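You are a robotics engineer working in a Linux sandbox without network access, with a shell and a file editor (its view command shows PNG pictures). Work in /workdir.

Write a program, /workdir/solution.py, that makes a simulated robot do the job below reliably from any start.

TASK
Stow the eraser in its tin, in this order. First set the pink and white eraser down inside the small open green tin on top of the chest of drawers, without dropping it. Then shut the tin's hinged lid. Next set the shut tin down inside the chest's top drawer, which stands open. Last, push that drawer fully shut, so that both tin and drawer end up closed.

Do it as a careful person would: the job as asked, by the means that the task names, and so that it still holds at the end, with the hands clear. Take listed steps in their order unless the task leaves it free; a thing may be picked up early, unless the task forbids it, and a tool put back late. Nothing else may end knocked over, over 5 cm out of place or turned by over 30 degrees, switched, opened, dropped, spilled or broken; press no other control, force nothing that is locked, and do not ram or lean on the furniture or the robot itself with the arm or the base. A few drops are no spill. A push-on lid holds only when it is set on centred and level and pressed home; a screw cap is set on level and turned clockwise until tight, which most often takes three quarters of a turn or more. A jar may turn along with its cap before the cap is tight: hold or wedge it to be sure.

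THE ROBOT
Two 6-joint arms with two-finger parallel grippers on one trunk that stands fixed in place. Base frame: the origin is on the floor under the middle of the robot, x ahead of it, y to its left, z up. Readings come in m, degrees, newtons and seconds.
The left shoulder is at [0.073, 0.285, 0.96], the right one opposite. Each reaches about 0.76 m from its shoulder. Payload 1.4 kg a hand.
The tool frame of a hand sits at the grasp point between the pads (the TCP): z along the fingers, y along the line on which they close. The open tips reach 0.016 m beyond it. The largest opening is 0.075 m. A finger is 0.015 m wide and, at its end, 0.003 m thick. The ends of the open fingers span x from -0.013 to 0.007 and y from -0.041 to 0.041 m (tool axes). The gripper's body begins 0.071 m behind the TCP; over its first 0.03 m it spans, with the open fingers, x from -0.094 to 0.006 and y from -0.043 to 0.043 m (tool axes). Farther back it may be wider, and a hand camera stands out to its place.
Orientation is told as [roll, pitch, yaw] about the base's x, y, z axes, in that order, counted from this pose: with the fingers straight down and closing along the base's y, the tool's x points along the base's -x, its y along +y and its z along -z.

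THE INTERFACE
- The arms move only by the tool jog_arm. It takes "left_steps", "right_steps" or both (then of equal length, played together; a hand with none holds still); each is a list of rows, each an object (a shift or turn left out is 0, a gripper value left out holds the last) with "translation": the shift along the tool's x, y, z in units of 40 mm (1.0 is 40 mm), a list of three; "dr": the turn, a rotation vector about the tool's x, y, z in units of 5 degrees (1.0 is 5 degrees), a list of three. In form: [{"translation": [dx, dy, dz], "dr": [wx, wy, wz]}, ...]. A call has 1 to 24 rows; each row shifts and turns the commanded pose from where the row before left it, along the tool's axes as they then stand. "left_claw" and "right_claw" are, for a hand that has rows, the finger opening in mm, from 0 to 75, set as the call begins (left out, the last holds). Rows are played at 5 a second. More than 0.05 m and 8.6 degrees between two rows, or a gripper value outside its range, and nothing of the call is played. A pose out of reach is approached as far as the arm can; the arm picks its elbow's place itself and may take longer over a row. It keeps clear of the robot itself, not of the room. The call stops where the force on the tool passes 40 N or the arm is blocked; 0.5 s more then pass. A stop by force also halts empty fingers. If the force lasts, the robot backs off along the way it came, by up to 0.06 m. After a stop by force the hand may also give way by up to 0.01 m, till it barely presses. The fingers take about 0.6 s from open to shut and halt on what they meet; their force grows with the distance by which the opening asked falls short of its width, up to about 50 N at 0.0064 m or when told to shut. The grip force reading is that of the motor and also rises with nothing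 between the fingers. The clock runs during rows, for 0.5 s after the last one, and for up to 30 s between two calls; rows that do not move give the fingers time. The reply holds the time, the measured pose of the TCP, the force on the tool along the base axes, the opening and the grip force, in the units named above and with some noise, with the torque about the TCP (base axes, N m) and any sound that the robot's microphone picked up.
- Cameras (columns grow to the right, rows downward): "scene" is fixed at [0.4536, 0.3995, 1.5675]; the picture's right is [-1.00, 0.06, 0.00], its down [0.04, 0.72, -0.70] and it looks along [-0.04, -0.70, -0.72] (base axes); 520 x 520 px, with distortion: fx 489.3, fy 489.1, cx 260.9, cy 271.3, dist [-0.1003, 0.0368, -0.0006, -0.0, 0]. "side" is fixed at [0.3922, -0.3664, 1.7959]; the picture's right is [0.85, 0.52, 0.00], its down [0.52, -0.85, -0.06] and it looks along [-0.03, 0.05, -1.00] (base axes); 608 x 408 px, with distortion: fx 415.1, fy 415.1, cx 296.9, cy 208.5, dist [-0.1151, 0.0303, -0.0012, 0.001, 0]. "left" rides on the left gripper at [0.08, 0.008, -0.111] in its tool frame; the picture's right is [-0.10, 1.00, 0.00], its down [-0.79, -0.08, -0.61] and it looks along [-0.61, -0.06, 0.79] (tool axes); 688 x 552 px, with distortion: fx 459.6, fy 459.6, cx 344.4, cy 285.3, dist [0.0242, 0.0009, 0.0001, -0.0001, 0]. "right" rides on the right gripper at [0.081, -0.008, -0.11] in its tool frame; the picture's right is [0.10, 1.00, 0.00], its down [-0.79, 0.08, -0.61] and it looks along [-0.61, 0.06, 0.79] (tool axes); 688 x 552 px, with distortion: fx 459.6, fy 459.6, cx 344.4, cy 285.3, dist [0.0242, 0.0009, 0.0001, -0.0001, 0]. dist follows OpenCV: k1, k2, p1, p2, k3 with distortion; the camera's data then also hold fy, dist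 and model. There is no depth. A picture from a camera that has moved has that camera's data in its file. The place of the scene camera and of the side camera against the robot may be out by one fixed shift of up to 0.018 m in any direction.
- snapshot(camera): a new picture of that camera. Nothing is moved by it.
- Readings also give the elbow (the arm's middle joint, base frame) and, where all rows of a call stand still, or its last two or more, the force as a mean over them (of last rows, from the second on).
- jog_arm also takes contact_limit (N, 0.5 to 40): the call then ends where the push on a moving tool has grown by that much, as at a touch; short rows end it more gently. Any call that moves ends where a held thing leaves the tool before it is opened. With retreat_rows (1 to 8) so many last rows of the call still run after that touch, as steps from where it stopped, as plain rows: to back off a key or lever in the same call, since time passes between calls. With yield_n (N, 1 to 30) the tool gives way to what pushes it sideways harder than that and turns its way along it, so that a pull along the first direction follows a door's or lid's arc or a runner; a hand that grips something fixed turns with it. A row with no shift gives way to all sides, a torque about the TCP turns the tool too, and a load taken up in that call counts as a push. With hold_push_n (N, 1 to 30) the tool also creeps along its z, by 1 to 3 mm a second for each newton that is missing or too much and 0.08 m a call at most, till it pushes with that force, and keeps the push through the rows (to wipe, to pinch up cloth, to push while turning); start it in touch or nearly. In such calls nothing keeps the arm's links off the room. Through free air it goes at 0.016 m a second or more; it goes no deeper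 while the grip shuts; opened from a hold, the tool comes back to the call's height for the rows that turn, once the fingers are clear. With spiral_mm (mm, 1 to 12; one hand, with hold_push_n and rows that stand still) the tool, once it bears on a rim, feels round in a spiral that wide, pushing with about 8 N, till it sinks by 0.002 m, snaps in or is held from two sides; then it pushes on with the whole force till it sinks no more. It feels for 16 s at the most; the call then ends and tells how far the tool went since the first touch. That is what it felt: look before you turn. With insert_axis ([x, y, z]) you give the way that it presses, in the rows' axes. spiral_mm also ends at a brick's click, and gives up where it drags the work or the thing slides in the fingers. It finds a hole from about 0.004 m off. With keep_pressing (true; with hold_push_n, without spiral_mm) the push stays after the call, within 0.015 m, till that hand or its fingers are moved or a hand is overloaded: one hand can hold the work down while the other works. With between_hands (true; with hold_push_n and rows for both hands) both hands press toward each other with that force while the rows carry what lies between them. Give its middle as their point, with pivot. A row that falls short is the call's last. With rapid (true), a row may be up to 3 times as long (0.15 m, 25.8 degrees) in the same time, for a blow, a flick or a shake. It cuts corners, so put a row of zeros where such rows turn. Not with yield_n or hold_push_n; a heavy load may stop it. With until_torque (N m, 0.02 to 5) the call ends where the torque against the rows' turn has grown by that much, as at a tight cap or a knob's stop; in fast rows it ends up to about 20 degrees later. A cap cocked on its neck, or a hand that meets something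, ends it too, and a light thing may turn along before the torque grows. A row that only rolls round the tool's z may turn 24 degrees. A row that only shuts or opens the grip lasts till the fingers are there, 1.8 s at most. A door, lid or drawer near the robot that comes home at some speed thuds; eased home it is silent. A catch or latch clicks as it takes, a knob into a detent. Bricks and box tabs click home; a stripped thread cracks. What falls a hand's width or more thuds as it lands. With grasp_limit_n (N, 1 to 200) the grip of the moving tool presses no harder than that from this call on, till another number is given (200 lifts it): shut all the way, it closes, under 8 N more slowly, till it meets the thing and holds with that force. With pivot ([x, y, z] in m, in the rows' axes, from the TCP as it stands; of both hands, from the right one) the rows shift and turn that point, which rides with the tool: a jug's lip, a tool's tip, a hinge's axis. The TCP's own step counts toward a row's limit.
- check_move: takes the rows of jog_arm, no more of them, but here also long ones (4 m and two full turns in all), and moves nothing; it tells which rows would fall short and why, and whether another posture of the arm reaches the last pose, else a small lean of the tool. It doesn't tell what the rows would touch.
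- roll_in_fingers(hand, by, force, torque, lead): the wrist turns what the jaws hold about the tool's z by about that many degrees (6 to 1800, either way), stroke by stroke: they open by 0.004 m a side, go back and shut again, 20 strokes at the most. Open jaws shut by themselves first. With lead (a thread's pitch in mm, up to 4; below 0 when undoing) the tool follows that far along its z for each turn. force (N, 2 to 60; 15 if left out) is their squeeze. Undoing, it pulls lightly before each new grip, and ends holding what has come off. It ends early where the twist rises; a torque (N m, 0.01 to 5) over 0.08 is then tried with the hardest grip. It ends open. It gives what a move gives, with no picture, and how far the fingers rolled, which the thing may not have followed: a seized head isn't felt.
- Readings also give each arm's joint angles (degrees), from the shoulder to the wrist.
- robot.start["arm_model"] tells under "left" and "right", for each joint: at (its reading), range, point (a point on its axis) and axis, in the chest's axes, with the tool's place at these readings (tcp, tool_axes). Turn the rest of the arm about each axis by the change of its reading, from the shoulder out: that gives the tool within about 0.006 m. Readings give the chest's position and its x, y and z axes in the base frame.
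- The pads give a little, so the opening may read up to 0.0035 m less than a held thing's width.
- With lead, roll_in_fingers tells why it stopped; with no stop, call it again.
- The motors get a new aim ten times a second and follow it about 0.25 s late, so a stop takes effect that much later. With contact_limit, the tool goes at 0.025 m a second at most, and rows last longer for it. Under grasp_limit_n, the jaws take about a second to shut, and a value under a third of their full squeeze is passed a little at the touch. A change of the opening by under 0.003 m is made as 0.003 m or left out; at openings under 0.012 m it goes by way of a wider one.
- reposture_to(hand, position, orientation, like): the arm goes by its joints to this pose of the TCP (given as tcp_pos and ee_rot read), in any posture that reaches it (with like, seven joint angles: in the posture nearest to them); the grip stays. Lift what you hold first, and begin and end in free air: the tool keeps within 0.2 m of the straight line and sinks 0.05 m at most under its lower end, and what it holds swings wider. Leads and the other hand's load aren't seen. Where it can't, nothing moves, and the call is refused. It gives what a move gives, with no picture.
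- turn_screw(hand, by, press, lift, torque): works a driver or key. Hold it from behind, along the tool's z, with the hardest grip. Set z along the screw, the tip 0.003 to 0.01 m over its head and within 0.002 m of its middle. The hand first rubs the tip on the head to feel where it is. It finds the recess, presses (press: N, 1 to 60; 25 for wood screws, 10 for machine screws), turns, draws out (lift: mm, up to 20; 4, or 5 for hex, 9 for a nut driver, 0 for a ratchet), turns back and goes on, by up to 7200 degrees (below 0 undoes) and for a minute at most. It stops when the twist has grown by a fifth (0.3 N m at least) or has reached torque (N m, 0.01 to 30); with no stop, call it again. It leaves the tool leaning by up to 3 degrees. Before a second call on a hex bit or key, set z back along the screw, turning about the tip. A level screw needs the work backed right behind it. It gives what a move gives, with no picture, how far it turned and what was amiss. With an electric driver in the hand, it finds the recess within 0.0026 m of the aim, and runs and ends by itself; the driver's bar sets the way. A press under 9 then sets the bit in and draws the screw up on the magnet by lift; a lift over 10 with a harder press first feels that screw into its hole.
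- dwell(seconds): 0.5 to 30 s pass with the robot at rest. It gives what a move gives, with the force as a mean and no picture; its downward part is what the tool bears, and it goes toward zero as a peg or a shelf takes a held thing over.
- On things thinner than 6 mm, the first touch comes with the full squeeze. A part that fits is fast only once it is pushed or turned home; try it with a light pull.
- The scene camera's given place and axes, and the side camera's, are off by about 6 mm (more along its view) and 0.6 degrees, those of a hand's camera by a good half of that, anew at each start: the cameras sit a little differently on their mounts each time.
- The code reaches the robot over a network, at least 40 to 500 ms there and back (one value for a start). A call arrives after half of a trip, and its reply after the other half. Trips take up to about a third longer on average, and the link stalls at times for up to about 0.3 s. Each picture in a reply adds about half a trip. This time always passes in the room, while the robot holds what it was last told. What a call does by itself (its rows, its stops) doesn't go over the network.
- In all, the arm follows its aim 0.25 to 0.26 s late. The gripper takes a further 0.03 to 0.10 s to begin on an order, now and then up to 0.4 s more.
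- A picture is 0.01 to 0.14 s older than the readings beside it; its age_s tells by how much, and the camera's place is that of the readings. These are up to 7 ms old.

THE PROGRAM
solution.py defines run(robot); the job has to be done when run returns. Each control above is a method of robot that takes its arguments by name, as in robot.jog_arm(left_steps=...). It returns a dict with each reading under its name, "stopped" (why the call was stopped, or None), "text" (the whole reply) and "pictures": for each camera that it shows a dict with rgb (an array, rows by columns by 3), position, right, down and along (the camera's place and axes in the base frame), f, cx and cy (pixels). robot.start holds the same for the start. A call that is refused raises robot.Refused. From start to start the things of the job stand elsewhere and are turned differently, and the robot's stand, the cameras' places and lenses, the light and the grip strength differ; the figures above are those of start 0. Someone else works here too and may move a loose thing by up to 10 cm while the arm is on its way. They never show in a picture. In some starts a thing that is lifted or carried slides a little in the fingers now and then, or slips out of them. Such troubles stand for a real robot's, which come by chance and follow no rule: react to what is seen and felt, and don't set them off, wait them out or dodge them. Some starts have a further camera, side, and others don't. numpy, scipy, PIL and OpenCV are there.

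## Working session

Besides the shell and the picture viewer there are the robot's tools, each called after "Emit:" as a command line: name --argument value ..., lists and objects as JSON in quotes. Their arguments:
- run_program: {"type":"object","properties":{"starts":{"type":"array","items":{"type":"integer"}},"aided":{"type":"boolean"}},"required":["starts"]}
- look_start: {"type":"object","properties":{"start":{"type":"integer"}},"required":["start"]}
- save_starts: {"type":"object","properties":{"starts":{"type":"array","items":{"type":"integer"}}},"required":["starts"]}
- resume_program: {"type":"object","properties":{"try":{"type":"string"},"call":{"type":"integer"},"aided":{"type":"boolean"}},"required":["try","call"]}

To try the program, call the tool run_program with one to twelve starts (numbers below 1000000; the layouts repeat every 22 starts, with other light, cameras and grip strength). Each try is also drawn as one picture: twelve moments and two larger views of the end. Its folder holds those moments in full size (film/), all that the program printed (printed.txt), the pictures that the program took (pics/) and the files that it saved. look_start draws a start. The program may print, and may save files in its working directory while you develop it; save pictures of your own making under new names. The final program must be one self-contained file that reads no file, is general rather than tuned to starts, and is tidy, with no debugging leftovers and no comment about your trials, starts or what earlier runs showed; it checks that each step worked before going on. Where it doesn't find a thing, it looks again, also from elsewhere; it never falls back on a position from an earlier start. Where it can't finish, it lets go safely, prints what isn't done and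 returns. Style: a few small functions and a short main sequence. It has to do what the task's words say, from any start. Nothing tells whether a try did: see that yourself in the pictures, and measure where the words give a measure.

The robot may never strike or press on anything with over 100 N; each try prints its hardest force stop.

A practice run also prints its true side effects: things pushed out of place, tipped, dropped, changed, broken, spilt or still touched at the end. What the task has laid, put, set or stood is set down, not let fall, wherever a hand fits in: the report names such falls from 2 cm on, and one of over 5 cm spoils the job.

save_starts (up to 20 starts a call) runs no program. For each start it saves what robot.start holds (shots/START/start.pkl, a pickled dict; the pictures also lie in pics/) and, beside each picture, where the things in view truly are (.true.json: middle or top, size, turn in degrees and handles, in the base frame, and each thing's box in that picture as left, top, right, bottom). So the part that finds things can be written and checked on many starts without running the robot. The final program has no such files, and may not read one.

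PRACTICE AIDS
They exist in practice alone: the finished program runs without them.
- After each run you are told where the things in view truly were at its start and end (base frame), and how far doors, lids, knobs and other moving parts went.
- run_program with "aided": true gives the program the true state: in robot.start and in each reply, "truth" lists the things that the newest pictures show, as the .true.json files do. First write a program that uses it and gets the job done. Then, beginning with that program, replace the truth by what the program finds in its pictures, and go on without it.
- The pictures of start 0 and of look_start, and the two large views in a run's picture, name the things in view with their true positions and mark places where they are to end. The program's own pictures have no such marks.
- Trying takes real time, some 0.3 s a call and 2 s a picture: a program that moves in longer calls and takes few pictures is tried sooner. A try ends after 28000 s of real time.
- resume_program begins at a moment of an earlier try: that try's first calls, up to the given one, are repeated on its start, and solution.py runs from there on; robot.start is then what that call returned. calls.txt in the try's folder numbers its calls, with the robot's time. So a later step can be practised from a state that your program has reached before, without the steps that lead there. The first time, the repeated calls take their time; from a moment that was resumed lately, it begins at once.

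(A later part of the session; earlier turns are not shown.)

```bash
cd /workdir; cat dev/lg.py | head -20; grep -E "^PIC|^     tin|TRUE|GRIP" runs/032_start246/log.txt | cut -c1-230 | head -120
```

```text
import sys,re,glob
run=sorted(glob.glob('runs/'+sys.argv[1]))[-1];a,b=map(int,sys.argv[2].split('-')) if len(sys.argv)>2 else (0,999);n=0;last=None
for l in open(run+'/log.txt'):
    l=l.rstrip()
    if l.startswith('PIC'):n=int(l.split()[1])
    if l.startswith('  TRUE'):
        l=' '.join(x.strip() for x in l[6:].split(';') if x.strip().startswith(('eraser','mint')));l=l.replace('mint tin','tin').replace(', ',' ')
        if l==last:continue
        last=l;l='  T '+l
    if l.startswith('     tin'):
        if 'e' not in sys.argv[3:]:continue
        l='   '+l.split(' open')[0].strip()
    if l.startswith('MOV'):
        if 'm' in sys.argv[3:]:continue
        l=re.sub(r' q \[.*','',l)
    l=re.sub(r' b\d\.\d\d| m\d\.\d\d| s\d\.\d\d','',l)
    l=re.sub(r'(?<=\S) +',' ',l).replace('[ ','[').replace('stow_','').replace('get_ready','ready').replace('>look_at>look','').replace('>look_at','')
    if a<=n<=b:print(l[:200])
  TRUE eraser: [0.464, -0.478, 0.806] yaw 16.0 tilt 0; mint tin lid: 105.0; mint tin: [0.578, -0.429, 0.813] yaw -40.0 tilt 0; top chest drawer: 0.17;
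PIC 1 scene get_ready>survey 0.5s seen cet steady c 2 e15/15 t29/31 c129/134
     tin [175.7 -105.8 0.0|0.0 0.0 5.3|102.7] er [129.9 -222.3 0.0|0.0 0.0 61.1|0.0] open 0.1708 dq [0. 0. 0. 0. 0. 0.] mt [0. 0. 0.] vw [-0.  0.  0.]
  TRUE eraser: [0.464, -0.478, 0.806] yaw 16.0 tilt 0; mint tin lid: 105.0; mint tin: [0.578, -0.429, 0.813] yaw -40.0 tilt 0; top chest drawer: 0.17;
PIC 2 side get_ready>survey 0.2s seen cet steady cet 7 e18/20 t37/41 c143/150
     tin [175.8 -109.2 0.0|0.0 0.0 5.0|103.0] er [129.2 -226.8 0.0|0.0 0.0 62.2|0.0] open 0.1711 dq [0. 0. 0. 0. 0. 0.] mt [0. 0. 0.] vw [ 0.  0. -0.]
  TRUE eraser: [0.464, -0.478, 0.806] yaw 16.0 tilt 0; mint tin lid: 105.0; mint tin: [0.578, -0.429, 0.813] yaw -40.0 tilt 0; top chest drawer: 0.17; stapler: [0.693, -0.552, 0.816] yaw 145.0 tilt 0; stapler arm: -0.0; mug: [0.57
  TRUE eraser: [0.464, -0.478, 0.806] yaw 16.0 tilt 0; mint tin lid: 105.0; mint tin: [0.578, -0.429, 0.813] yaw -40.0 tilt 0; top chest drawer: 0.17; stapler: [0.693, -0.552, 0.816] yaw 145.0 tilt 0; stapler arm: -0.0; mug: [0.57
PIC 3 scene get_ready>find>look_at>look>survey 0.3s seen ce steady ce 2 e11/14 c98/106
     tin [176.0 -109.9 0.0|0.0 0.0 5.0|103.1] er [129.5 -227.7 0.0|0.0 0.0 62.2|0.0] open 0.1714 dq [0. 0. 0. 0. 0. 0.] mt [0. 0. 0.] vw [-0. -0. -0.]
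  TRUE eraser: [0.464, -0.478, 0.806] yaw 16.0 tilt 0; mint tin lid: 105.0; mint tin: [0.578, -0.429, 0.813] yaw -40.0 tilt 0; top chest drawer: 0.17; stapler: [0.693, -0.552, 0.816] yaw 145.0 tilt 0; stapler arm: -0.0; mug: [0.57
PIC 4 side get_ready>find>look_at>look>survey 0.2s seen c steady c 0 c157/158
     tin [176.0 -110.3 0.0|0.0 0.0 5.0|103.0] er [129.5 -228.0 0.0|0.0 0.0 62.3|0.0] open 0.1713 dq [0. 0. 0. 0. 0. 0.] mt [0. 0. 0.] vw [-0.1 -0.   0. ]
  TRUE eraser: [0.464, -0.478, 0.806] yaw 16.0 tilt 0; mint tin lid: 105.0; mint tin: [0.578, -0.429, 0.813] yaw -40.0 tilt 0; top chest drawer: 0.17; stapler: [0.693, -0.552, 0.816] yaw 145.0 tilt 0; stapler arm: -0.0; mug: [0.57
  TRUE eraser: [0.464, -0.478, 0.806] yaw 16.0 tilt 0; mint tin lid: 105.0; mint tin: [0.578, -0.429, 0.813] yaw -40.0 tilt 0; top chest drawer: 0.17; stapler: [0.693, -0.552, 0.816] yaw 145.0 tilt 0; stapler arm: -0.0; mug: [0.57
PIC 5 scene get_ready>find>look_at>look>survey 0.2s seen ce steady ce 1 e11/13 c101/110
     tin [176.0 -110.3 0.0|0.0 0.0 5.0|103.1] er [129.6 -228.1 0.0|0.0 0.0 62.3|0.0] open 0.1714 dq [0. 0. 0. 0. 0. 0.] mt [0. 0. 0.] vw [-0. -0. -0.]
  TRUE eraser: [0.464, -0.478, 0.806] yaw 16.0 tilt 0; mint tin lid: 105.0; mint tin: [0.578, -0.429, 0.813] yaw -40.0 tilt 0; top chest drawer: 0.17; stapler: [0.693, -0.552, 0.816] yaw 145.0 tilt 0; stapler arm: -0.0; mug: [0.57
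PIC 6 side get_ready>find>look_at>look>survey 0.1s seen c steady c 0 c156/159
     tin [176.0 -110.4 0.0|0.0 0.0 5.0|103.0] er [129.6 -228.2 0.0|0.0 0.0 62.3|0.0] open 0.1713 dq [0. 0. 0. 0. 0. 0.] mt [0. 0. 0.] vw [-0. -0.  0.]
  TRUE eraser: [0.464, -0.478, 0.806] yaw 16.0 tilt 0; mint tin lid: 105.0; mint tin: [0.578, -0.429, 0.813] yaw -40.0 tilt 0; top chest drawer: 0.17; stapler: [0.693, -0.552, 0.816] yaw 145.0 tilt 0; stapler arm: -0.0; mug: [0.57
  TRUE eraser: [0.464, -0.478, 0.806] yaw 16.0 tilt 0; mint tin lid: 105.0; mint tin: [0.578, -0.429, 0.813] yaw -40.0 tilt 0; top chest drawer: 0.17; stapler: [0.693, -0.552, 0.816] yaw 145.0 tilt 0; stapler arm: -0.0; mug: [0.57
PIC 7 scene get_ready>find>look_at>look>survey 0.2s seen ce steady ce 1 e11/13 c97/106
     tin [176.1 -110.5 0.0|0.0 0.0 5.0|103.0] er [129.7 -228.2 0.0|0.0 0.0 62.3|0.0] open 0.1714 dq [0. 0. 0. 0. 0. 0.] mt [0. 0. 0.] vw [-0. -0. -0.]
  TRUE eraser: [0.464, -0.478, 0.806] yaw 16.0 tilt 0; mint tin lid: 105.0; mint tin: [0.578, -0.429, 0.813] yaw -40.0 tilt 0; top chest drawer: 0.17; stapler: [0.693, -0.552, 0.816] yaw 145.0 tilt 0; stapler arm: -0.0; mug: [0.57
PIC 8 side get_ready>find>look_at>look>survey 0.2s seen c steady c 0 c156/157
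     tin [176.1 -110.5 0.0|0.0 0.0 5.0|103.0] er [129.7 -228.2 0.0|0.0 0.0 62.3|0.0] open 0.1713 dq [0. 0. 0. 0. 0. 0.] mt [0. 0. 0.] vw [-0. -0.  0.]
PIC 9 right get_ready>find>look_at>look 0.4s seen t steady t 5 f86/100 t145/151 c1/1
     tin [176.1 -110.8 0.0|0.0 0.0 4.3|104.2] er [129.7 -228.2 0.0|0.0 0.0 62.3|0.0] open 0.1713 dq [-0.5 -0.2  1.5  2.2 -1.2 -1.4] mt [-1.6  2.1  2.2] vw [ 0.1 -0.  -0. ]
  TRUE eraser: [0.464, -0.478, 0.806] yaw 16.0 tilt 0; mint tin lid: 105.0; mint tin: [0.578, -0.429, 0.813] yaw -40.0 tilt 0; top chest drawer: 0.17; stapler arm: -0.0; stapler: [0.693, -0.552, 0.816] yaw 145.0 tilt 0; mug: [0.57
  TRUE eraser: [0.464, -0.478, 0.806] yaw 16.0 tilt 0; mint tin lid: 105.0; mint tin: [0.578, -0.429, 0.813] yaw -40.0 tilt 0; top chest drawer: 0.17; stapler arm: -0.0; stapler: [0.693, -0.552, 0.816] yaw 145.0 tilt 0; mug: [0.57
PIC 10 scene get_ready>find>look_at>look>survey 0.3s seen ce steady ce 2 e11/14 c98/107
     tin [176.2 -110.8 0.0|0.0 0.0 4.3|104.2] er [129.9 -228.2 0.0|0.0 0.0 62.6|0.0] open 0.1713 dq [-0.5 -0.2  1.5  2.2 -1.2 -1.4] mt [-1.6  2.1  2.2] vw [-0. -0. -0.]
  TRUE eraser: [0.464, -0.478, 0.806] yaw 16.0 tilt 0; mint tin lid: 105.0; mint tin: [0.578, -0.429, 0.813] yaw -40.0 tilt 0; top chest drawer: 0.17; stapler arm: -0.0; stapler: [0.693, -0.552, 0.816] yaw 145.0 tilt 0; mug: [0.57
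PIC 11 side get_ready>find>look_at>look>survey 0.2s seen ce steady ce 7 e10/14 c155/160
     tin [176.5 -112.0 0.0|0.0 0.0 4.2|104.2] er [130.8 -229.7 0.0|0.0 0.0 62.4|0.0] open 0.1713 dq [-0.7 -0.2  1.5  2.3 -1.2 -1.6] mt [-1.6  2.1  2.2] vw [ 0.2 -0.   0.2]
  TRUE eraser: [0.464, -0.478, 0.806] yaw 16.0 tilt 0; mint tin lid: 105.0; mint tin: [0.578, -0.429, 0.813] yaw -40.0 tilt 0; top chest drawer: 0.17; stapler arm: -0.0; stapler: [0.693, -0.552, 0.816] yaw 145.0 tilt 0; mug: [0.57
  TRUE eraser: [0.464, -0.478, 0.806] yaw 16.0 tilt 0; mint tin lid: 105.0; mint tin: [0.578, -0.429, 0.813] yaw -40.0 tilt 0; top chest drawer: 0.17; stapler arm: -0.0; stapler: [0.693, -0.552, 0.816] yaw 145.0 tilt 0; mug: [0.57
PIC 12 scene get_ready>find>look_at>look>survey 0.4s seen ce steady ce 2 e11/14 c96/107
     tin [176.6 -111.8 0.0|0.0 0.0 4.2|104.2] er [130.8 -229.6 0.0|0.0 0.0 62.5|0.0] open 0.1713 dq [-0.7 -0.2  1.5  2.3 -1.2 -1.6] mt [-1.6  2.1  2.2] vw [-0. -0. -0.]
  TRUE eraser: [0.464, -0.478, 0.806] yaw 16.0 tilt 0; mint tin lid: 105.0; mint tin: [0.578, -0.429, 0.813] yaw -40.0 tilt 0; top chest drawer: 0.17; stapler arm: -0.0; stapler: [0.693, -0.552, 0.816] yaw 145.0 tilt 0; mug: [0.57
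PIC 13 side get_ready>find>look_at>look>survey 0.3s seen ce steady c 21 e12/16 c152/155
     tin [176.6 -111.8 0.0|0.0 0.0 4.2|104.2] er [141.5 -216.1 0.0|0.0 0.0 -119.1|0.0] open 0.1713 dq [-0.7 -0.2  1.5  2.3 -1.2 -1.6] mt [-1.6  2.1  2.2] vw [-0. -0.  0.]
  TRUE eraser: [0.464, -0.478, 0.806] yaw 16.0 tilt 0; mint tin lid: 105.0; mint tin: [0.578, -0.429, 0.813] yaw -40.0 tilt 0; top chest drawer: 0.17; stapler arm: -0.0; stapler: [0.693, -0.552, 0.816] yaw 145.0 tilt 0; mug: [0.57
  TRUE eraser: [0.464, -0.478, 0.806] yaw 16.0 tilt 0; mint tin lid: 105.0; mint tin: [0.578, -0.429, 0.813] yaw -40.0 tilt 0; top chest drawer: 0.17; stapler arm: -0.0; stapler: [0.693, -0.552, 0.816] yaw 145.0 tilt 0; mug: [0.57
PIC 14 scene get_ready>find>look_at>look>survey 0.3s seen ce steady c 20 e11/13 c99/108
     tin [176.6 -111.8 0.0|0.0 0.0 4.2|104.2] er [131.3 -228.8 0.0|0.0 0.0 -295.4|0.0] open 0.1713 dq [-0.7 -0.2  1.5  2.3 -1.2 -1.6] mt [-1.6  2.1  2.2] vw [-0.  0. -0.]
  TRUE eraser: [0.464, -0.478, 0.806] yaw 16.0 tilt 0; mint tin lid: 105.0; mint tin: [0.578, -0.429, 0.813] yaw -40.0 tilt 0; top chest drawer: 0.17; stapler arm: -0.0; stapler: [0.693, -0.552, 0.816] yaw 145.0 tilt 0; mug: [0.57
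PIC 15 side get_ready>find>look_at>look>survey 0.3s seen ce steady c 5 e12/19 c153/159
     tin [176.6 -111.9 0.0|0.0 0.0 4.2|104.2] er [131.4 -231.5 0.0|0.0 0.0 -302.3|0.0] open 0.1713 dq [-0.7 -0.2  1.6  2.3 -1.2 -1.6] mt [-1.6  2.1  2.2] vw [0.1 0.  0. ]
PIC 16 right get_ready>find>look_at>look 0.3s seen ct steady ct 14 t166/174 c14/14
     tin [174.9 -111.9 0.0|0.0 0.0 4.8|104.9] er [131.1 -231.3 0.0|0.0 0.0 -302.2|0.0] open 0.1714 dq [-1.1  0.6 -0.3  4.1 -1.5 -3. ] mt [-1.6  1.8  2.1] vw [ 0.1 -1.   0.3]
  TRUE eraser: [0.464, -0.478, 0.806] yaw 16.0 tilt 0; mint tin lid: 105.0; mint tin: [0.578, -0.429, 0.813] yaw -40.0 tilt 0; top chest drawer: 0.17; stapler arm: -0.0; stapler: [0.693, -0.552, 0.816] yaw 145.0 tilt 0; mug: [0.57
PIC 17 right get_ready>find>look_at>look 0.5s seen et steady et 14 e77/78 t131/140 c10/10
     tin [174.9 -113.5 0.0|0.0 0.0 4.7|105.0] er [130.3 -230.5 0.0|0.0 0.0 -298.5|0.0] open 0.1715 dq [-0.5  0.7 -0.5  4.  -1.2 -2.4] mt [-2.2  1.7  2.1] vw [1.2 1.2 0.1]
  TRUE eraser: [0.464, -0.478, 0.806] yaw 16.0 tilt 0; mint tin lid: 105.0; mint tin: [0.578, -0.429, 0.813] yaw -40.0 tilt 0; top chest drawer: 0.17; mug: [0.573, -0.672, 0.847] yaw 165.0 tilt 0; stapler arm: -0.0; stapler: [0.69
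PIC 18 right get_ready>look_at>look 0.2s seen c steady c 1 c37/37
     tin [175.0 -113.5 0.0|0.0 0.0 4.3|104.9] er [129.8 -230.2 0.0|0.0 0.0 -298.8|0.0] open 0.1715 dq [-0.4  0.7 -0.4  4.  -1.2 -1.8] mt [-2.1  1.6  2.1] vw [0.1 0.  0. ]
  TRUE eraser: [0.464, -0.478, 0.806] yaw 16.0 tilt 0; mint tin lid: 105.0; mint tin: [0.578, -0.429, 0.813] yaw -40.0 tilt 0; top chest drawer: 0.17; mug: [0.573, -0.672, 0.847] yaw 165.0 tilt 0;
PIC 19 right get_ready>look_at>look 0.3s seen cet steady cet 11 e28/32 t110/112 c97/103
     tin [174.1 -113.4 0.0|0.0 0.0 4.1|105.0] er [128.0 -229.7 0.0|0.0 0.0 -299.2|0.0] open 0.1716 dq [-0.2  1.2 -1.4  4.2 -1.  -1.6] mt [-2.   1.7  2.1] vw [-0.3  0.1 -0.3]
  TRUE eraser: [0.464, -0.478, 0.806] yaw 16.0 tilt 0; mint tin lid: 105.0; mint tin: [0.578, -0.429, 0.813] yaw -40.0 tilt 0; top chest drawer: 0.17; mug: [0.573, -0.672, 0.847] yaw 165.0 tilt 0;
PIC 20 scene get_ready>survey 0.2s seen ce steady ce 2 e11/14 c98/108
     tin [174.1 -113.4 0.0|0.0 0.0 4.1|105.0] er [128.0 -229.7 0.0|0.0 0.0 -299.2|0.0] open 0.1716 dq [-0.2  1.2 -1.4  4.3 -1.  -1.6] mt [-2.   1.7  2.1] vw [-0. -0. -0.]
  TRUE eraser: [0.464, -0.478, 0.806] yaw 16.0 tilt 0; mint tin lid: 105.0; mint tin: [0.578, -0.429, 0.813] yaw -40.0 tilt 0; top chest drawer: 0.17; mug: [0.573, -0.672, 0.847] yaw 165.0 tilt 0;
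PIC 21 side get_ready>survey 0.4s seen cet steady cet 7 e13/20 t38/42 c155/165
     tin [174.2 -113.3 0.0|0.0 0.0 4.1|105.0] er [128.1 -229.7 0.0|0.0 0.0 -299.2|0.0] open 0.1716 dq [-0.2  1.2 -1.4  4.3 -1.1 -1.6] mt [-2.   1.7  2.1] vw [-0. -0. -0.]
GRIP stow_eraser 46.0 w 45.9
  TRUE eraser: [0.464, -0.478, 0.806] yaw 16.0 tilt 0; mint tin lid: 105.0; mint tin: [0.578, -0.429, 0.813] yaw -40.0 tilt 0; top chest drawer: 0.17; mug: [0.573, -0.672, 0.847] yaw 165.0 tilt 0; stapler: [0.693, -0.552, 0.816] y
PIC 22 right stow_eraser>pick_up>look 0.3s seen cet steady cet 6 e84/84 t62/63 c45/49
     tin [174.1 -113.6 0.0|0.0 0.0 4.1|104.9] er [127.8 -229.8 0.0|0.0 0.0 -299.2|0.0] open 0.1717 dq [-0.4  1.  -1.1  4.1 -1.1 -1.6] mt [-2.   1.7  2.1] vw [ 0.8 -1.  -0.5]
  TRUE eraser: [0.464, -0.478, 0.806] yaw 16.0 tilt 0; mint tin lid: 105.0; mint tin: [0.578, -0.429, 0.813] yaw -40.0 tilt 0; top chest drawer: 0.17; mug: [0.573, -0.672, 0.847] yaw 165.0 tilt 0; stapler: [0.693, -0.552, 0.816] y
PIC 23 right stow_eraser>pick_up>look 0.4s seen cet steady cet 2 e88/88 t47/47 c14/14
     tin [174.1 -113.6 0.0|0.0 0.0 4.1|104.9] er [127.8 -229.9 0.0|0.0 0.0 -299.1|0.0] open 0.1717 dq [-0.4  0.9 -1.   4.1 -1.1 -1.6] mt [-2.   1.7  2. ] vw [ 0.3 -0.5 -0.1]
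GRIP stow_eraser>pick_up 0.0 w 22.0
  TRUE eraser: [0.462, -0.476, 0.827] yaw 15.0 tilt 1; mint tin lid: 105.0; mint tin: [0.578, -0.429, 0.813] yaw -40.0 tilt 0; top chest drawer: 0.17; stapler: [0.693, -0.552, 0.816] yaw 145.0 tilt 0; mug: [0.573, -0.672, 0.847] y
PIC 24 right stow_eraser>pick_up>look 0.3s seen e steady e 1 e32/32 c0/0
     tin [174.1 -113.6 0.0|0.0 0.0 4.1|104.9] er [3.7 0.0 -19.6|0.5 10.6 0.2|0.0] open 0.1717 dq [-0.4  0.9 -1.   4.1 -1.1 -1.6] mt [-2.   1.7  2. ] vw [0. 0. 0.]
  TRUE eraser: [0.57, -0.425, 0.868] yaw -42.0 tilt 4; mint tin lid: 105.0; mint tin: [0.578, -0.429, 0.813] yaw -40.0 tilt 0; top chest drawer: 0.17; stapler: [0.693, -0.552, 0.816] yaw 145.0 tilt 0; stapler arm: -0.0; mug: [0.57
PIC 25 right stow_eraser>set_down>look 0.4s seen e steady e 0 e32/32 c0/0
     tin [174.1 -113.6 0.0|0.0 0.0 4.1|104.9] er [3.7 -0.0 -19.6|0.6 10.6 0.1|0.0] open 0.1717 dq [-0.4  0.9 -1.   4.1 -1.1 -1.6] mt [-2.   1.7  2. ] vw [0. 0. 0.]
  TRUE eraser: [0.575, -0.427, 0.876] yaw -42.0 tilt 5; mint tin lid: 105.0; mint tin: [0.578, -0.429, 0.813] yaw -40.0 tilt 0; top chest drawer: 0.17; stapler: [0.693, -0.552, 0.816] yaw 145.0 tilt 0; stapler arm: -0.0; mug: [0.5
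PIC 26 scene stow_eraser>set_down>survey 0.2s seen c steady c 0 c88/109
     tin [174.1 -113.6 0.0|0.0 0.0 4.1|104.9] er [3.7 -0.0 -19.6|0.6 10.6 0.1|0.0] open 0.1717 dq [-0.4  0.9 -1.1  4.1 -1.1 -1.6] mt [-2.   1.7  2. ] vw [-0.  0. -0.]
  TRUE eraser: [0.575, -0.427, 0.876] yaw -42.0 tilt 5; mint tin lid: 105.0; mint tin: [0.578, -0.429, 0.813] yaw -40.0 tilt 0; top chest drawer: 0.17; stapler: [0.693, -0.552, 0.816] yaw 145.0 tilt 0; stapler arm: -0.0; mug: [0.5
PIC 27 side stow_eraser>set_down>survey 0.3s seen c steady c 0 c156/159
     tin [174.1 -113.6 0.0|0.0 0.0 4.1|104.9] er [3.7 -0.0 -19.6|0.6 10.6 0.1|0.0] open 0.1716 dq [-0.4  0.9 -1.1  4.1 -1.1 -1.6] mt [-2.   1.7  2. ] vw [-0.1  0.  -0. ]
  TRUE eraser: [0.575, -0.427, 0.876] yaw -42.0 tilt 5; mint tin lid: 105.0; mint tin: [0.578, -0.429, 0.813] yaw -40.0 tilt 0; top chest drawer: 0.17; stapler: [0.693, -0.552, 0.816] yaw 145.0 tilt 0; stapler arm: -0.0; mug: [0.5
PIC 28 scene survey 0.3s seen c steady c 0 c92/110
     tin [174.1 -113.6 0.0|0.0 0.0 4.1|104.9] er [3.7 -0.0 -19.6|0.6 10.6 0.1|0.0] open 0.1716 dq [-0.4  0.9 -1.1  4.1 -1.1 -1.6] mt [-2.   1.7  2. ] vw [-0.  0. -0.]
  TRUE eraser: [0.575, -0.427, 0.876] yaw -42.0 tilt 5; mint tin lid: 105.0; mint tin: [0.578, -0.429, 0.813] yaw -40.0 tilt 0; top chest drawer: 0.17; stapler: [0.693, -0.552, 0.816] yaw 145.0 tilt 0; stapler arm: -0.0; mug: [0.5
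PIC 29 side survey 0.3s seen c steady c 0 c161/165
     tin [174.1 -113.6 0.0|0.0 0.0 4.1|104.9] er [3.7 -0.0 -19.6|0.6 10.6 0.1|0.0] open 0.1716 dq [-0.4  0.9 -1.1  4.1 -1.1 -1.6] mt [-2.   1.7  2. ] vw [-0.1  0.  -0. ]
  TRUE eraser: [0.544, -0.419, 0.915] yaw -15.0 tilt 7; mint tin lid: 105.0; mint tin: [0.578, -0.429, 0.813] yaw -40.0 tilt 0; top chest drawer: 0.17; stapler arm: -0.0; stapler: [0.693, -0.552, 0.816] yaw 145.0 tilt 0; mug: [0.5
PIC 30 right stow_eraser>find>look_at>look 0.5s seen cet steady cet 3 t104/111 e32/32 c16/17
     tin [174.1 -113.6 0.0|0.0 0.0 4.1|105.0] er [3.7 0.0 -19.6|0.7 10.5 0.1|0.0] open 0.1716 dq [-0.4  1.  -1.   4.  -1.1 -1.7] mt [-1.9  1.6  2. ] vw [0.4 0.  0.3]
  TRUE eraser: [0.568, -0.423, 0.868] yaw -41.0 tilt 4; mint tin lid: 105.0; mint tin: [0.578, -0.429, 0.813] yaw -40.0 tilt 0; top chest drawer: 0.17; stapler: [0.693, -0.552, 0.816] yaw 145.0 tilt 0; stapler arm: -0.0; mug: [0.5
PIC 31 right stow_eraser>set_down>look 0.5s seen e steady e 0 e32/32 c0/0
     tin [174.1 -113.6 0.0|0.0 0.0 4.1|105.0] er [3.7 0.0 -19.6|0.7 10.6 0.0|0.0] open 0.1716 dq [-0.4  1.  -1.   4.  -1.1 -1.7] mt [-2.   1.6  2. ] vw [-0. -0. -0.]
  TRUE eraser: [0.576, -0.425, 0.881] yaw -41.0 tilt 6; mint tin lid: 105.0; mint tin: [0.578, -0.429, 0.813] yaw -40.0 tilt 0; top chest drawer: 0.17; stapler: [0.693, -0.552, 0.816] yaw 145.0 tilt 0; stapler arm: -0.0; mug: [0.5
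PIC 32 scene stow_eraser>set_down>survey 0.2s seen c steady c 0 c94/112
     tin [174.1 -113.6 0.0|0.0 0.0 4.1|105.0] er [3.7 0.0 -19.6|0.7 10.6 0.0|0.0] open 0.1716 dq [-0.4  1.  -1.   4.  -1.1 -1.7] mt [-2.   1.6  2. ] vw [-0.  0. -0.]
  TRUE eraser: [0.576, -0.425, 0.881] yaw -41.0 tilt 6; mint tin lid: 105.0; mint tin: [0.578, -0.429, 0.813] yaw -40.0 tilt 0; top chest drawer: 0.17; stapler: [0.693, -0.552, 0.816] yaw 145.0 tilt 0; stapler arm: -0.0; mug: [0.5
PIC 33 side stow_eraser>set_down>survey 0.2s seen c steady c 0 c156/159
     tin [174.1 -113.6 0.0|0.0 0.0 4.1|105.0] er [3.7 0.0 -19.6|0.7 10.6 0.0|0.0] open 0.1716 dq [-0.4  1.  -1.   4.  -1.1 -1.7] mt [-2.   1.6  2. ] vw [-0.  0. -0.]
  TRUE eraser: [0.576, -0.425, 0.881] yaw -41.0 tilt 6; mint tin lid: 105.0; mint tin: [0.578, -0.429, 0.813] yaw -40.0 tilt 0; top chest drawer: 0.17; stapler: [0.693, -0.552, 0.816] yaw 145.0 tilt 0; stapler arm: -0.0; mug: [0.5
PIC 34 scene survey 0.3s seen c steady c 0 c93/112
     tin [174.1 -113.6 0.0|0.0 0.0 4.1|105.0] er [3.7 0.0 -19.6|0.7 10.6 0.0|0.0] open 0.1716 dq [-0.4  1.  -1.   4.  -1.1 -1.7] mt [-2.   1.6  2. ] vw [-0.  0. -0.]
  TRUE eraser: [0.576, -0.425, 0.881] yaw -41.0 tilt 6; mint tin lid: 105.0; mint tin: [0.578, -0.429, 0.813] yaw -40.0 tilt 0; top chest drawer: 0.17; stapler: [0.693, -0.552, 0.816] yaw 145.0 tilt 0; stapler arm: -0.0; mug: [0.5
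PIC 35 side survey 0.2s seen c steady c 0 c158/161
     tin [174.1 -113.6 0.0|0.0 0.0 4.1|105.0] er [3.7 0.0 -19.6|0.7 10.6 0.0|0.0] open 0.1715 dq [-0.4  1.  -1.   4.  -1.1 -1.7] mt [-2.   1.6  2. ] vw [-0.  0. -0.]
  TRUE eraser: [0.548, -0.421, 0.92] yaw -15.0 tilt 8; mint tin lid: 105.0; mint tin: [0.578, -0.429, 0.813] yaw -40.0 tilt 0; top chest drawer: 0.17; stapler arm: -0.0; stapler: [0.693, -0.552, 0.816] yaw 145.0 tilt 0; mug: [0.57
PIC 36 right stow_eraser>find>look_at>look 0.4s seen cet steady cet 6 t125/133 e32/32 c15/20
     tin [174.1 -113.6 0.0|0.0 0.0 4.1|105.0] er [3.7 0.0 -19.6|0.7 10.6 0.0|0.0] open 0.1715 dq [-0.4  0.8 -1.1  3.8 -1.1 -1.7] mt [-2.   1.6  2. ] vw [-0.4 -0.1 -0.3]
  TRUE eraser: [0.571, -0.424, 0.873] yaw -41.0 tilt 4; mint tin lid: 105.0; mint tin: [0.578, -0.429, 0.813] yaw -40.0 tilt 0; top chest drawer: 0.17; stapler: [0.693, -0.552, 0.816] yaw 145.0 tilt 0; stapler arm: -0.0; mug: [0.5
PIC 37 right stow_eraser>set_down>look 0.3s seen e steady e 0 e32/32 c0/0
     tin [174.1 -113.6 0.0|0.0 0.0 4.1|105.0] er [3.7 0.0 -19.6|0.7 10.5 0.0|0.0] open 0.1715 dq [-0.4  0.8 -1.1  3.8 -1.1 -1.7] mt [-2.   1.6  2. ] vw [0. 0. 0.]
  TRUE eraser: [0.573, -0.425, 0.877] yaw -41.0 tilt 5; mint tin lid: 105.0; mint tin: [0.578, -0.429, 0.813] yaw -40.0 tilt 0; top chest drawer: 0.17; stapler: [0.693, -0.552, 0.816] yaw 145.0 tilt 0; stapler arm: -0.0; mug: [0.5
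PIC 38 scene stow_eraser>set_down>survey 0.2s seen c steady c 0 c91/110
     tin [174.1 -113.5 0.0|0.0 0.0 4.1|105.0] er [3.7 0.0 -19.6|0.7 10.5 0.0|0.0] open 0.1715 dq [-0.4  0.8 -1.1  3.8 -1.1 -1.7] mt [-2.   1.6  2. ] vw [-0.  0. -0.]
```

```bash
cd /workdir; cat src/d_scene.py
```

```text
# ---------------------------------------------------------------- what is known about the scene

# One row of seven numbers each: errors of the joint readings, of the hand camera's mount, of the single view and of
# the fixed cameras; then the chest in the base frame, and each thing in the chest's frame or in the hand that holds it.
ROWS = ["joints", "mount", "view", "scene", "side", "chest", "tin", "eraser", "mug", "stapler", "bowl"]
ROW = {name: index for index, name in enumerate(ROWS)}
# How far a row may change when a thing is nudged, is moved, slides in the fingers, or has its lid turned.
NUDGED, MOVED = [0.007, 0.007, 0, 0, 0, 8], [0.1, 0.1, 0, 0, 0, 90]
SLID, TURNED = [0.01, 0, 0.01, 0, 15, 0], [0, 0, 0, 0, 0, 0, 40]
# How well a thing has to match to be believed in a new place.
LEAST_SCORE = {"tin": 0.69, "eraser": 0.76, "mug": 0.58, "stapler": 0.6, "bowl": 0.6}


def spread(name, sigmas):
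    """A covariance with these standard deviations in one row."""
    table = np.zeros((len(ROWS), 7))
    table[ROW[name], :len(sigmas)] = sigmas
    return np.diag(table.ravel() ** 2)


def place_points(frames, part, points):
    return np.einsum("nij,nj->ni", np.array(frames)[part, :3], np.c_[points, np.ones(len(points))])


def distance_moved(name, before, after):
    return np.linalg.norm(corners(name, before) - corners(name, after), axis=1).max()


class Scene:
    """A Kalman filter that fits the things, and the arm's and cameras' errors, to the edges in each picture."""

    def __init__(self):
        self.mean, self.cov = np.zeros((len(ROWS), 7)), None
        self.known, self.seen, self.steady, self.shut_away = set(), set(), set(), set()
        self.held = self.arm = None

    def restart(self, chest):
        """Forget the things and doubt the arm and the cameras anew, with the chest in this state."""
        self.cov = (spread("joints", [3] * 6) + spread("mount", [0.003, 0.003, 0.005] + [0.3] * 3)
                    + spread("scene", [0.015] * 3 + [0.6] * 3) + spread("side", [0.015] * 3 + [0.6] * 3))
        self.known = set()
        self.reset("chest", chest, [0.02, 0.03, 0, 0, 0, 2, 0.02])

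    def __getitem__(self, name):
        return self.mean[ROW[name]]

    def frame(self, name):
        return pose(*self[name][:6])

    def tool(self):
        return inv(self.frame("chest")) @ links(self.arm.hand, self.arm.q + self["joints"][:6])[-1]

    def reset(self, name, state, sigmas):
        """Start a row's estimate afresh."""
        row = slice(7 * ROW[name], 7 * ROW[name] + 7)
        self.cov[row] = self.cov[:, row] = 0
        self.cov += spread(name, sigmas)
        self.mean[ROW[name]] = state
        self.known.add(name)

    def take(self, name):
        """The thing rides with the hand from now on; the fingers have centred it."""
        x, _, z, roll, pitch, yaw = unpose(inv(self.tool() @ DOWN) @ self.frame(name))
        last, doubt = (0.03, 0.02) if name == "eraser" else (self[name][6], 0)
        self.reset(name, [x, 0, z, roll, pitch, yaw, last],
                   [0.0015, 0.001, 0.0015, 1.5 + abs(roll) / 2, 2, 1.5 + abs(wrap(yaw, 90)) / 2, doubt])
        self.held = name

    def leave(self, floor):
        """The held thing lies on a floor below the hand from now on."""
        name, self.held = self.held, None
        x, y, _, _, _, yaw = unpose(self.tool() @ DOWN @ self.frame(name))
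        last, doubt = (0, 0) if name == "eraser" else (self[name][6], 2)
        self.reset(name, [x, y, floor, 0, 0, yaw, last], [0.004, 0.004, 0.001, 0, 0, 5, doubt])

    def poses(self, picture, mean):
        """True pose of the picture's camera, and of the tool if it carries that camera, in the chest's frame."""
        base, view = inv(pose(*mean[ROW["chest"], :6])), pose(*mean[ROW["view"], :6])
        if picture.camera in ROW:
            return base @ picture.frame @ pose(*mean[ROW[picture.camera], :6]) @ view, None
        true, read = (links(self.arm.hand, self.arm.q + k * mean[ROW["joints"], :6])[-1] for k in (1, 0))
        tool = base @ true @ inv(read) @ picture.frame @ inv(self.arm.mount) @ view
        return tool @ self.arm.mount @ pose(*mean[ROW["mount"], :6]), tool

    def frames(self, picture, mean, names):
        """For each name, the poses of its parts in the camera's frame."""
        camera, tool = self.poses(picture, mean)
        eye, frames = inv(camera), {}
        for name in names:
            if name == "finger":
                frames[name] = [eye @ tool] * 2
            elif name == "chest":
                frames[name] = [eye, eye @ pose(-mean[ROW[name], 6])]
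            else:
                parent = eye @ tool @ DOWN if name == self.held else eye
                frames[name] = [parent @ frame for frame, _ in parts(name, mean[ROW[name]])]
        return frames

    def hide_hand(self, picture):
        """Mark what the fingers and the held thing cover. Returns the mask for the held thing itself."""
        camera, tool = self.poses(picture, self.mean)
        eye, hidden = inv(camera) @ tool, np.zeros(picture.clear.shape, np.uint8)
        grow = np.ones((11, 11) if "finger" in self.known else (41, 41))
        for side, i in itertools.product((-1, 1), range(3)):
            paint(hidden, picture.pixels(carry(eye, finger_corners(side, self.arm.width, FINGER[i:i + 2]))), 1)
        hidden[410:] = hidden[:12, 290:400] = 1
        masks = {self.held: np.float32(1 - cv2.dilate(hidden, grow))}
        if self.held:
            for frame, box in bulk(self.held, self[self.held]):
                paint(hidden, picture.pixels(carry(eye @ DOWN @ frame, box.points)), 1)
        picture.clear[:] = 1 - cv2.dilate(hidden, grow)
        return masks

    def spot(self, picture, name):
        """The state in which a thing shows, where it was or at another patch of its colour; None if it does not."""
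        camera, _ = self.poses(picture, self.mean)
        last, known = self[name], name in self.known
        best, found = LEAST_SCORE[name], None
        if known and carry(inv(camera), last[:3])[2] > 0.05:
            nearby = [last + [0, 0, 0, 0, 0, yaw, 0] for yaw in (0, -6, 6)]
            score, state = match_outline(picture, camera, name, nearby, 0.45)
            if score > 0.58 and distance_moved(name, last, state) < 0.015:
                best, found = max(best, score + 0.08), state
        if best < 0.95:
            for place in likely_places(picture, camera, name):
                if not known or math.dist(place[:2], last[:2]) < 0.2:
                    score, state = match_any_turn(picture, camera, name, place)
                    if score > best:
                        best, found = score, state
        if found is None:
            return None
        if name == "eraser":
            found = right_way_round(picture, camera, found, 0.7 * known * math.cos(math.radians(found[5] - last[5])))
        period = 180 if name == "tin" and found[6] < 8 else 360
        return np.r_[found[:5], last[5] + wrap(found[5] - last[5], period), found[6]]

    def first_guess(self, picture, trusted):
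        """Spot the things: (their names, estimate with them where they show, what may have changed since last time)."""
        starts, doubts = {}, []
        settled = self.known - set(TRACKED) if picture.camera in ROW else set()
        for name in sorted(SHAPES.keys() - self.shut_away - settled - {self.held}):
            state = self.spot(picture, name)
            if state is None:
                continue
            if name not in TRACKED:
                self.reset(name, state, [])
                continue
            starts[name] = state
            if name not in self.known or abs(state[2] - self[name][2]) > 0.05:
                self.reset(name, state, MOVED + [10 * (name == "tin")])
            elif name not in trusted:
                doubts.append(spread(name, NUDGED if distance_moved(name, self[name], state) < 0.015 else MOVED))
            if abs(state[6] - self[name][6]) > 7:
                doubts.append(spread(name, TURNED))
        guess = np.array([starts.get(name, self[name]) for name in ROWS])
        if self.held and picture.camera not in ROW:
            return [*starts, self.held], guess, doubts + [spread(self.held, SLID)]
        return list(starts), guess, doubts

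    def edge_points(self, picture, name, frames):
        """Points on the edges that a thing should show: (part, point in its frame, inward way in the picture)."""
        if name == "chest":
            edges = chest_edges(inv(frames[0])[:3, 3], 60 if picture.camera in ROW else 120)
            part = np.concatenate([[rides] * len(points) for rides, points, _ in edges])
            points = np.vstack([points for _, points, _ in edges])
            ways = np.vstack([[way] * len(points) for _, points, way in edges])
            pixels, along, across = (picture.pixels(place_points(frames, part, points + 0.001 * step))
                                     for step in (0, np.cross(ways, [0, 0, 1]), ways))
            inward = (along - pixels)[:, ::-1] * [1, -1]
            inward *= np.sign(np.sum(inward * (across - pixels), axis=1))[:, None]
            return part, points, inward / (np.linalg.norm(inward, axis=1)[:, None] + 1e-9)
        solids = ([finger_corners(side, self.arm.width, FINGER[:2]) for side in (-1, 1)] if name == "finger"
                  else [box.points for _, box in parts(name, self[name])])
        part, points, inward = outline(picture, zip(frames, solids), 4 * (name == "tin" and self[name][6] > 10))
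        keep = points[:, 2] > (-0.006 if name == "finger" else -1)
        if name == "eraser":
            # Towards the white end, only the pink part's top edge shows.
            seam = points[:, 0] < PINK_PART.low[0] + 1e-5
            keep = ~seam | (np.abs(points[:, 1]) < PINK_PART.half[1] - 1e-5)
            points[seam, 2] = PINK_PART.high[2]
        return part[keep], points[keep], inward[keep]

    def marks(self, picture, name, frames, clear, reach):
        """Pair points on a thing's edges with the edges in the picture: (part, point, way across, pixel found)."""
        part, points, inward = self.edge_points(picture, name, frames)
        local = place_points(frames, part, points)
        pixels = picture.pixels(local)
        keep = (local[:, 2] > 0.05) & np.all((pixels > 0) & (pixels < picture.size), axis=1)
        if keep.any():
            pixels[keep], keep[keep.copy()] = snap_to_edges(picture, name, clear, pixels[keep], inward[keep], reach)
        return part[keep], points[keep], inward[keep], pixels[keep]

    def measure(self, picture, mean, names, masks, reach):
        """Misfit of the edges at this estimate, its slope against the estimate, and whose edge each is."""
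        frames = self.frames(picture, mean, names)
        wide = {"finger": 3, self.held: 3, "chest": 3} if reach > 4 else {}
        marks = {name: self.marks(picture, name, frames[name], masks.get(name, picture.clear),
                                  reach * wide.get(name, 1)) for name in names}

        def misfit(estimate):
            frames = self.frames(picture, estimate, names)
            return np.vstack([(picture.pixels(place_points(frames[name], part, points)) - found) * inward
                              for name, (part, points, inward, found) in marks.items()]).sum(axis=1)

        error = misfit(mean)
        slope = np.zeros((len(error), mean.size))
        for index in np.flatnonzero(np.diag(self.cov)):
            nudged = mean.copy()
            nudged.flat[index] += 1e-5
            slope[:, index] = (misfit(nudged) - error) / 1e-5
        return error, slope, np.repeat(names, [len(mark[0]) for mark in marks.values()])

    def solve(self, doubts, guess, error, slope):
        """The Kalman step with these doubts added to the prior: (cost, mean, covariance)."""
        cov = self.cov + sum(doubts)
        surprise = -error - slope @ (self.mean - guess).ravel()
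        basis, slope = np.linalg.qr(slope)
        surprise = basis.T @ surprise
        total = inv(slope @ cov @ slope.T + np.eye(len(slope)))
        gain = cov @ slope.T @ total
        keep = np.eye(len(cov)) - gain @ slope
        cost = surprise @ total @ surprise + 15 * len(doubts)
        return cost, self.mean + (gain @ surprise).reshape(guess.shape), keep @ cov @ keep.T + gain @ gain.T

    def fit(self, picture, names, masks, guess, doubts):
        """Fit the edges from coarse to fine: (mean, covariance, how many edge points of each name agree with it)."""
        small = [name for name in names if name != "chest"] or names
        for reach, scale in ((12, 4), (10, 3), (8, 2), (4, 1), (3, 0.7)):
            error, slope, owner = self.measure(picture, guess, small if reach == 12 else names, masks, reach)
            if len(error) < 10:
                return self.mean, self.cov, dict.fromkeys(names, 0)
            counts = np.sum(owner == owner[:, None], axis=1)
            weight = 1 / ((1 + (owner == "chest")) * np.sqrt(1 + counts / 40))
            left = error * (reach <= 4)
            for _ in range(3):
                robust = weight / np.sqrt(1 + (left / scale) ** 2)
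                rows = error * robust, slope * robust[:, None]
                left = error + slope @ (self.solve(doubts, guess, *rows)[1] - guess).ravel()
            choices = itertools.chain(*(itertools.combinations(doubts, n) for n in range(len(doubts) + 1)))
            _, guess, cov = min((self.solve(choice, guess, *rows) for choice in choices), key=lambda step: step[0])
        return guess, cov, {name: np.sum((owner == name) & (np.abs(left) < 1.2)) for name in names}

    def sight_fingers(self, picture):
        """Learn the hand camera's mount from the fingertips, if nothing dark behind them hides their edges."""
        mean, cov, agreeing = self.fit(picture, ["finger"], {}, self.mean, [])
        if agreeing["finger"] > 85:
            self.mean, self.cov = mean, cov
            self.known.add("finger")

    def update(self, picture, trusted=frozenset()):
        """Take in a picture. Afterwards `seen` holds what it showed and `steady` what of that had not moved."""
        on_hand = picture.camera not in ROW
        self.reset("view", 0, [0.0012] * 3 + [0.25] * 3)
        self.cov += spread("joints", [0.1 * on_hand] * 6)
        if on_hand and "finger" not in self.known:
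            self.sight_fingers(picture)
        masks = self.hide_hand(picture) if on_hand else {}
        things, guess, doubts = self.first_guess(picture, trusted)
        mean, cov, agreeing = self.fit(picture, things + ["chest"], masks, guess, doubts)
        self.seen = {name for name, count in agreeing.items() if count > (10 if on_hand else 5)}
        self.steady = self.seen - {name for name in things if distance_moved(name, self[name], mean[ROW[name]]) > 0.005}
        self.mean, self.cov = mean, cov
        picture.place = self.frame("chest") @ self.poses(picture, mean)[0]
```

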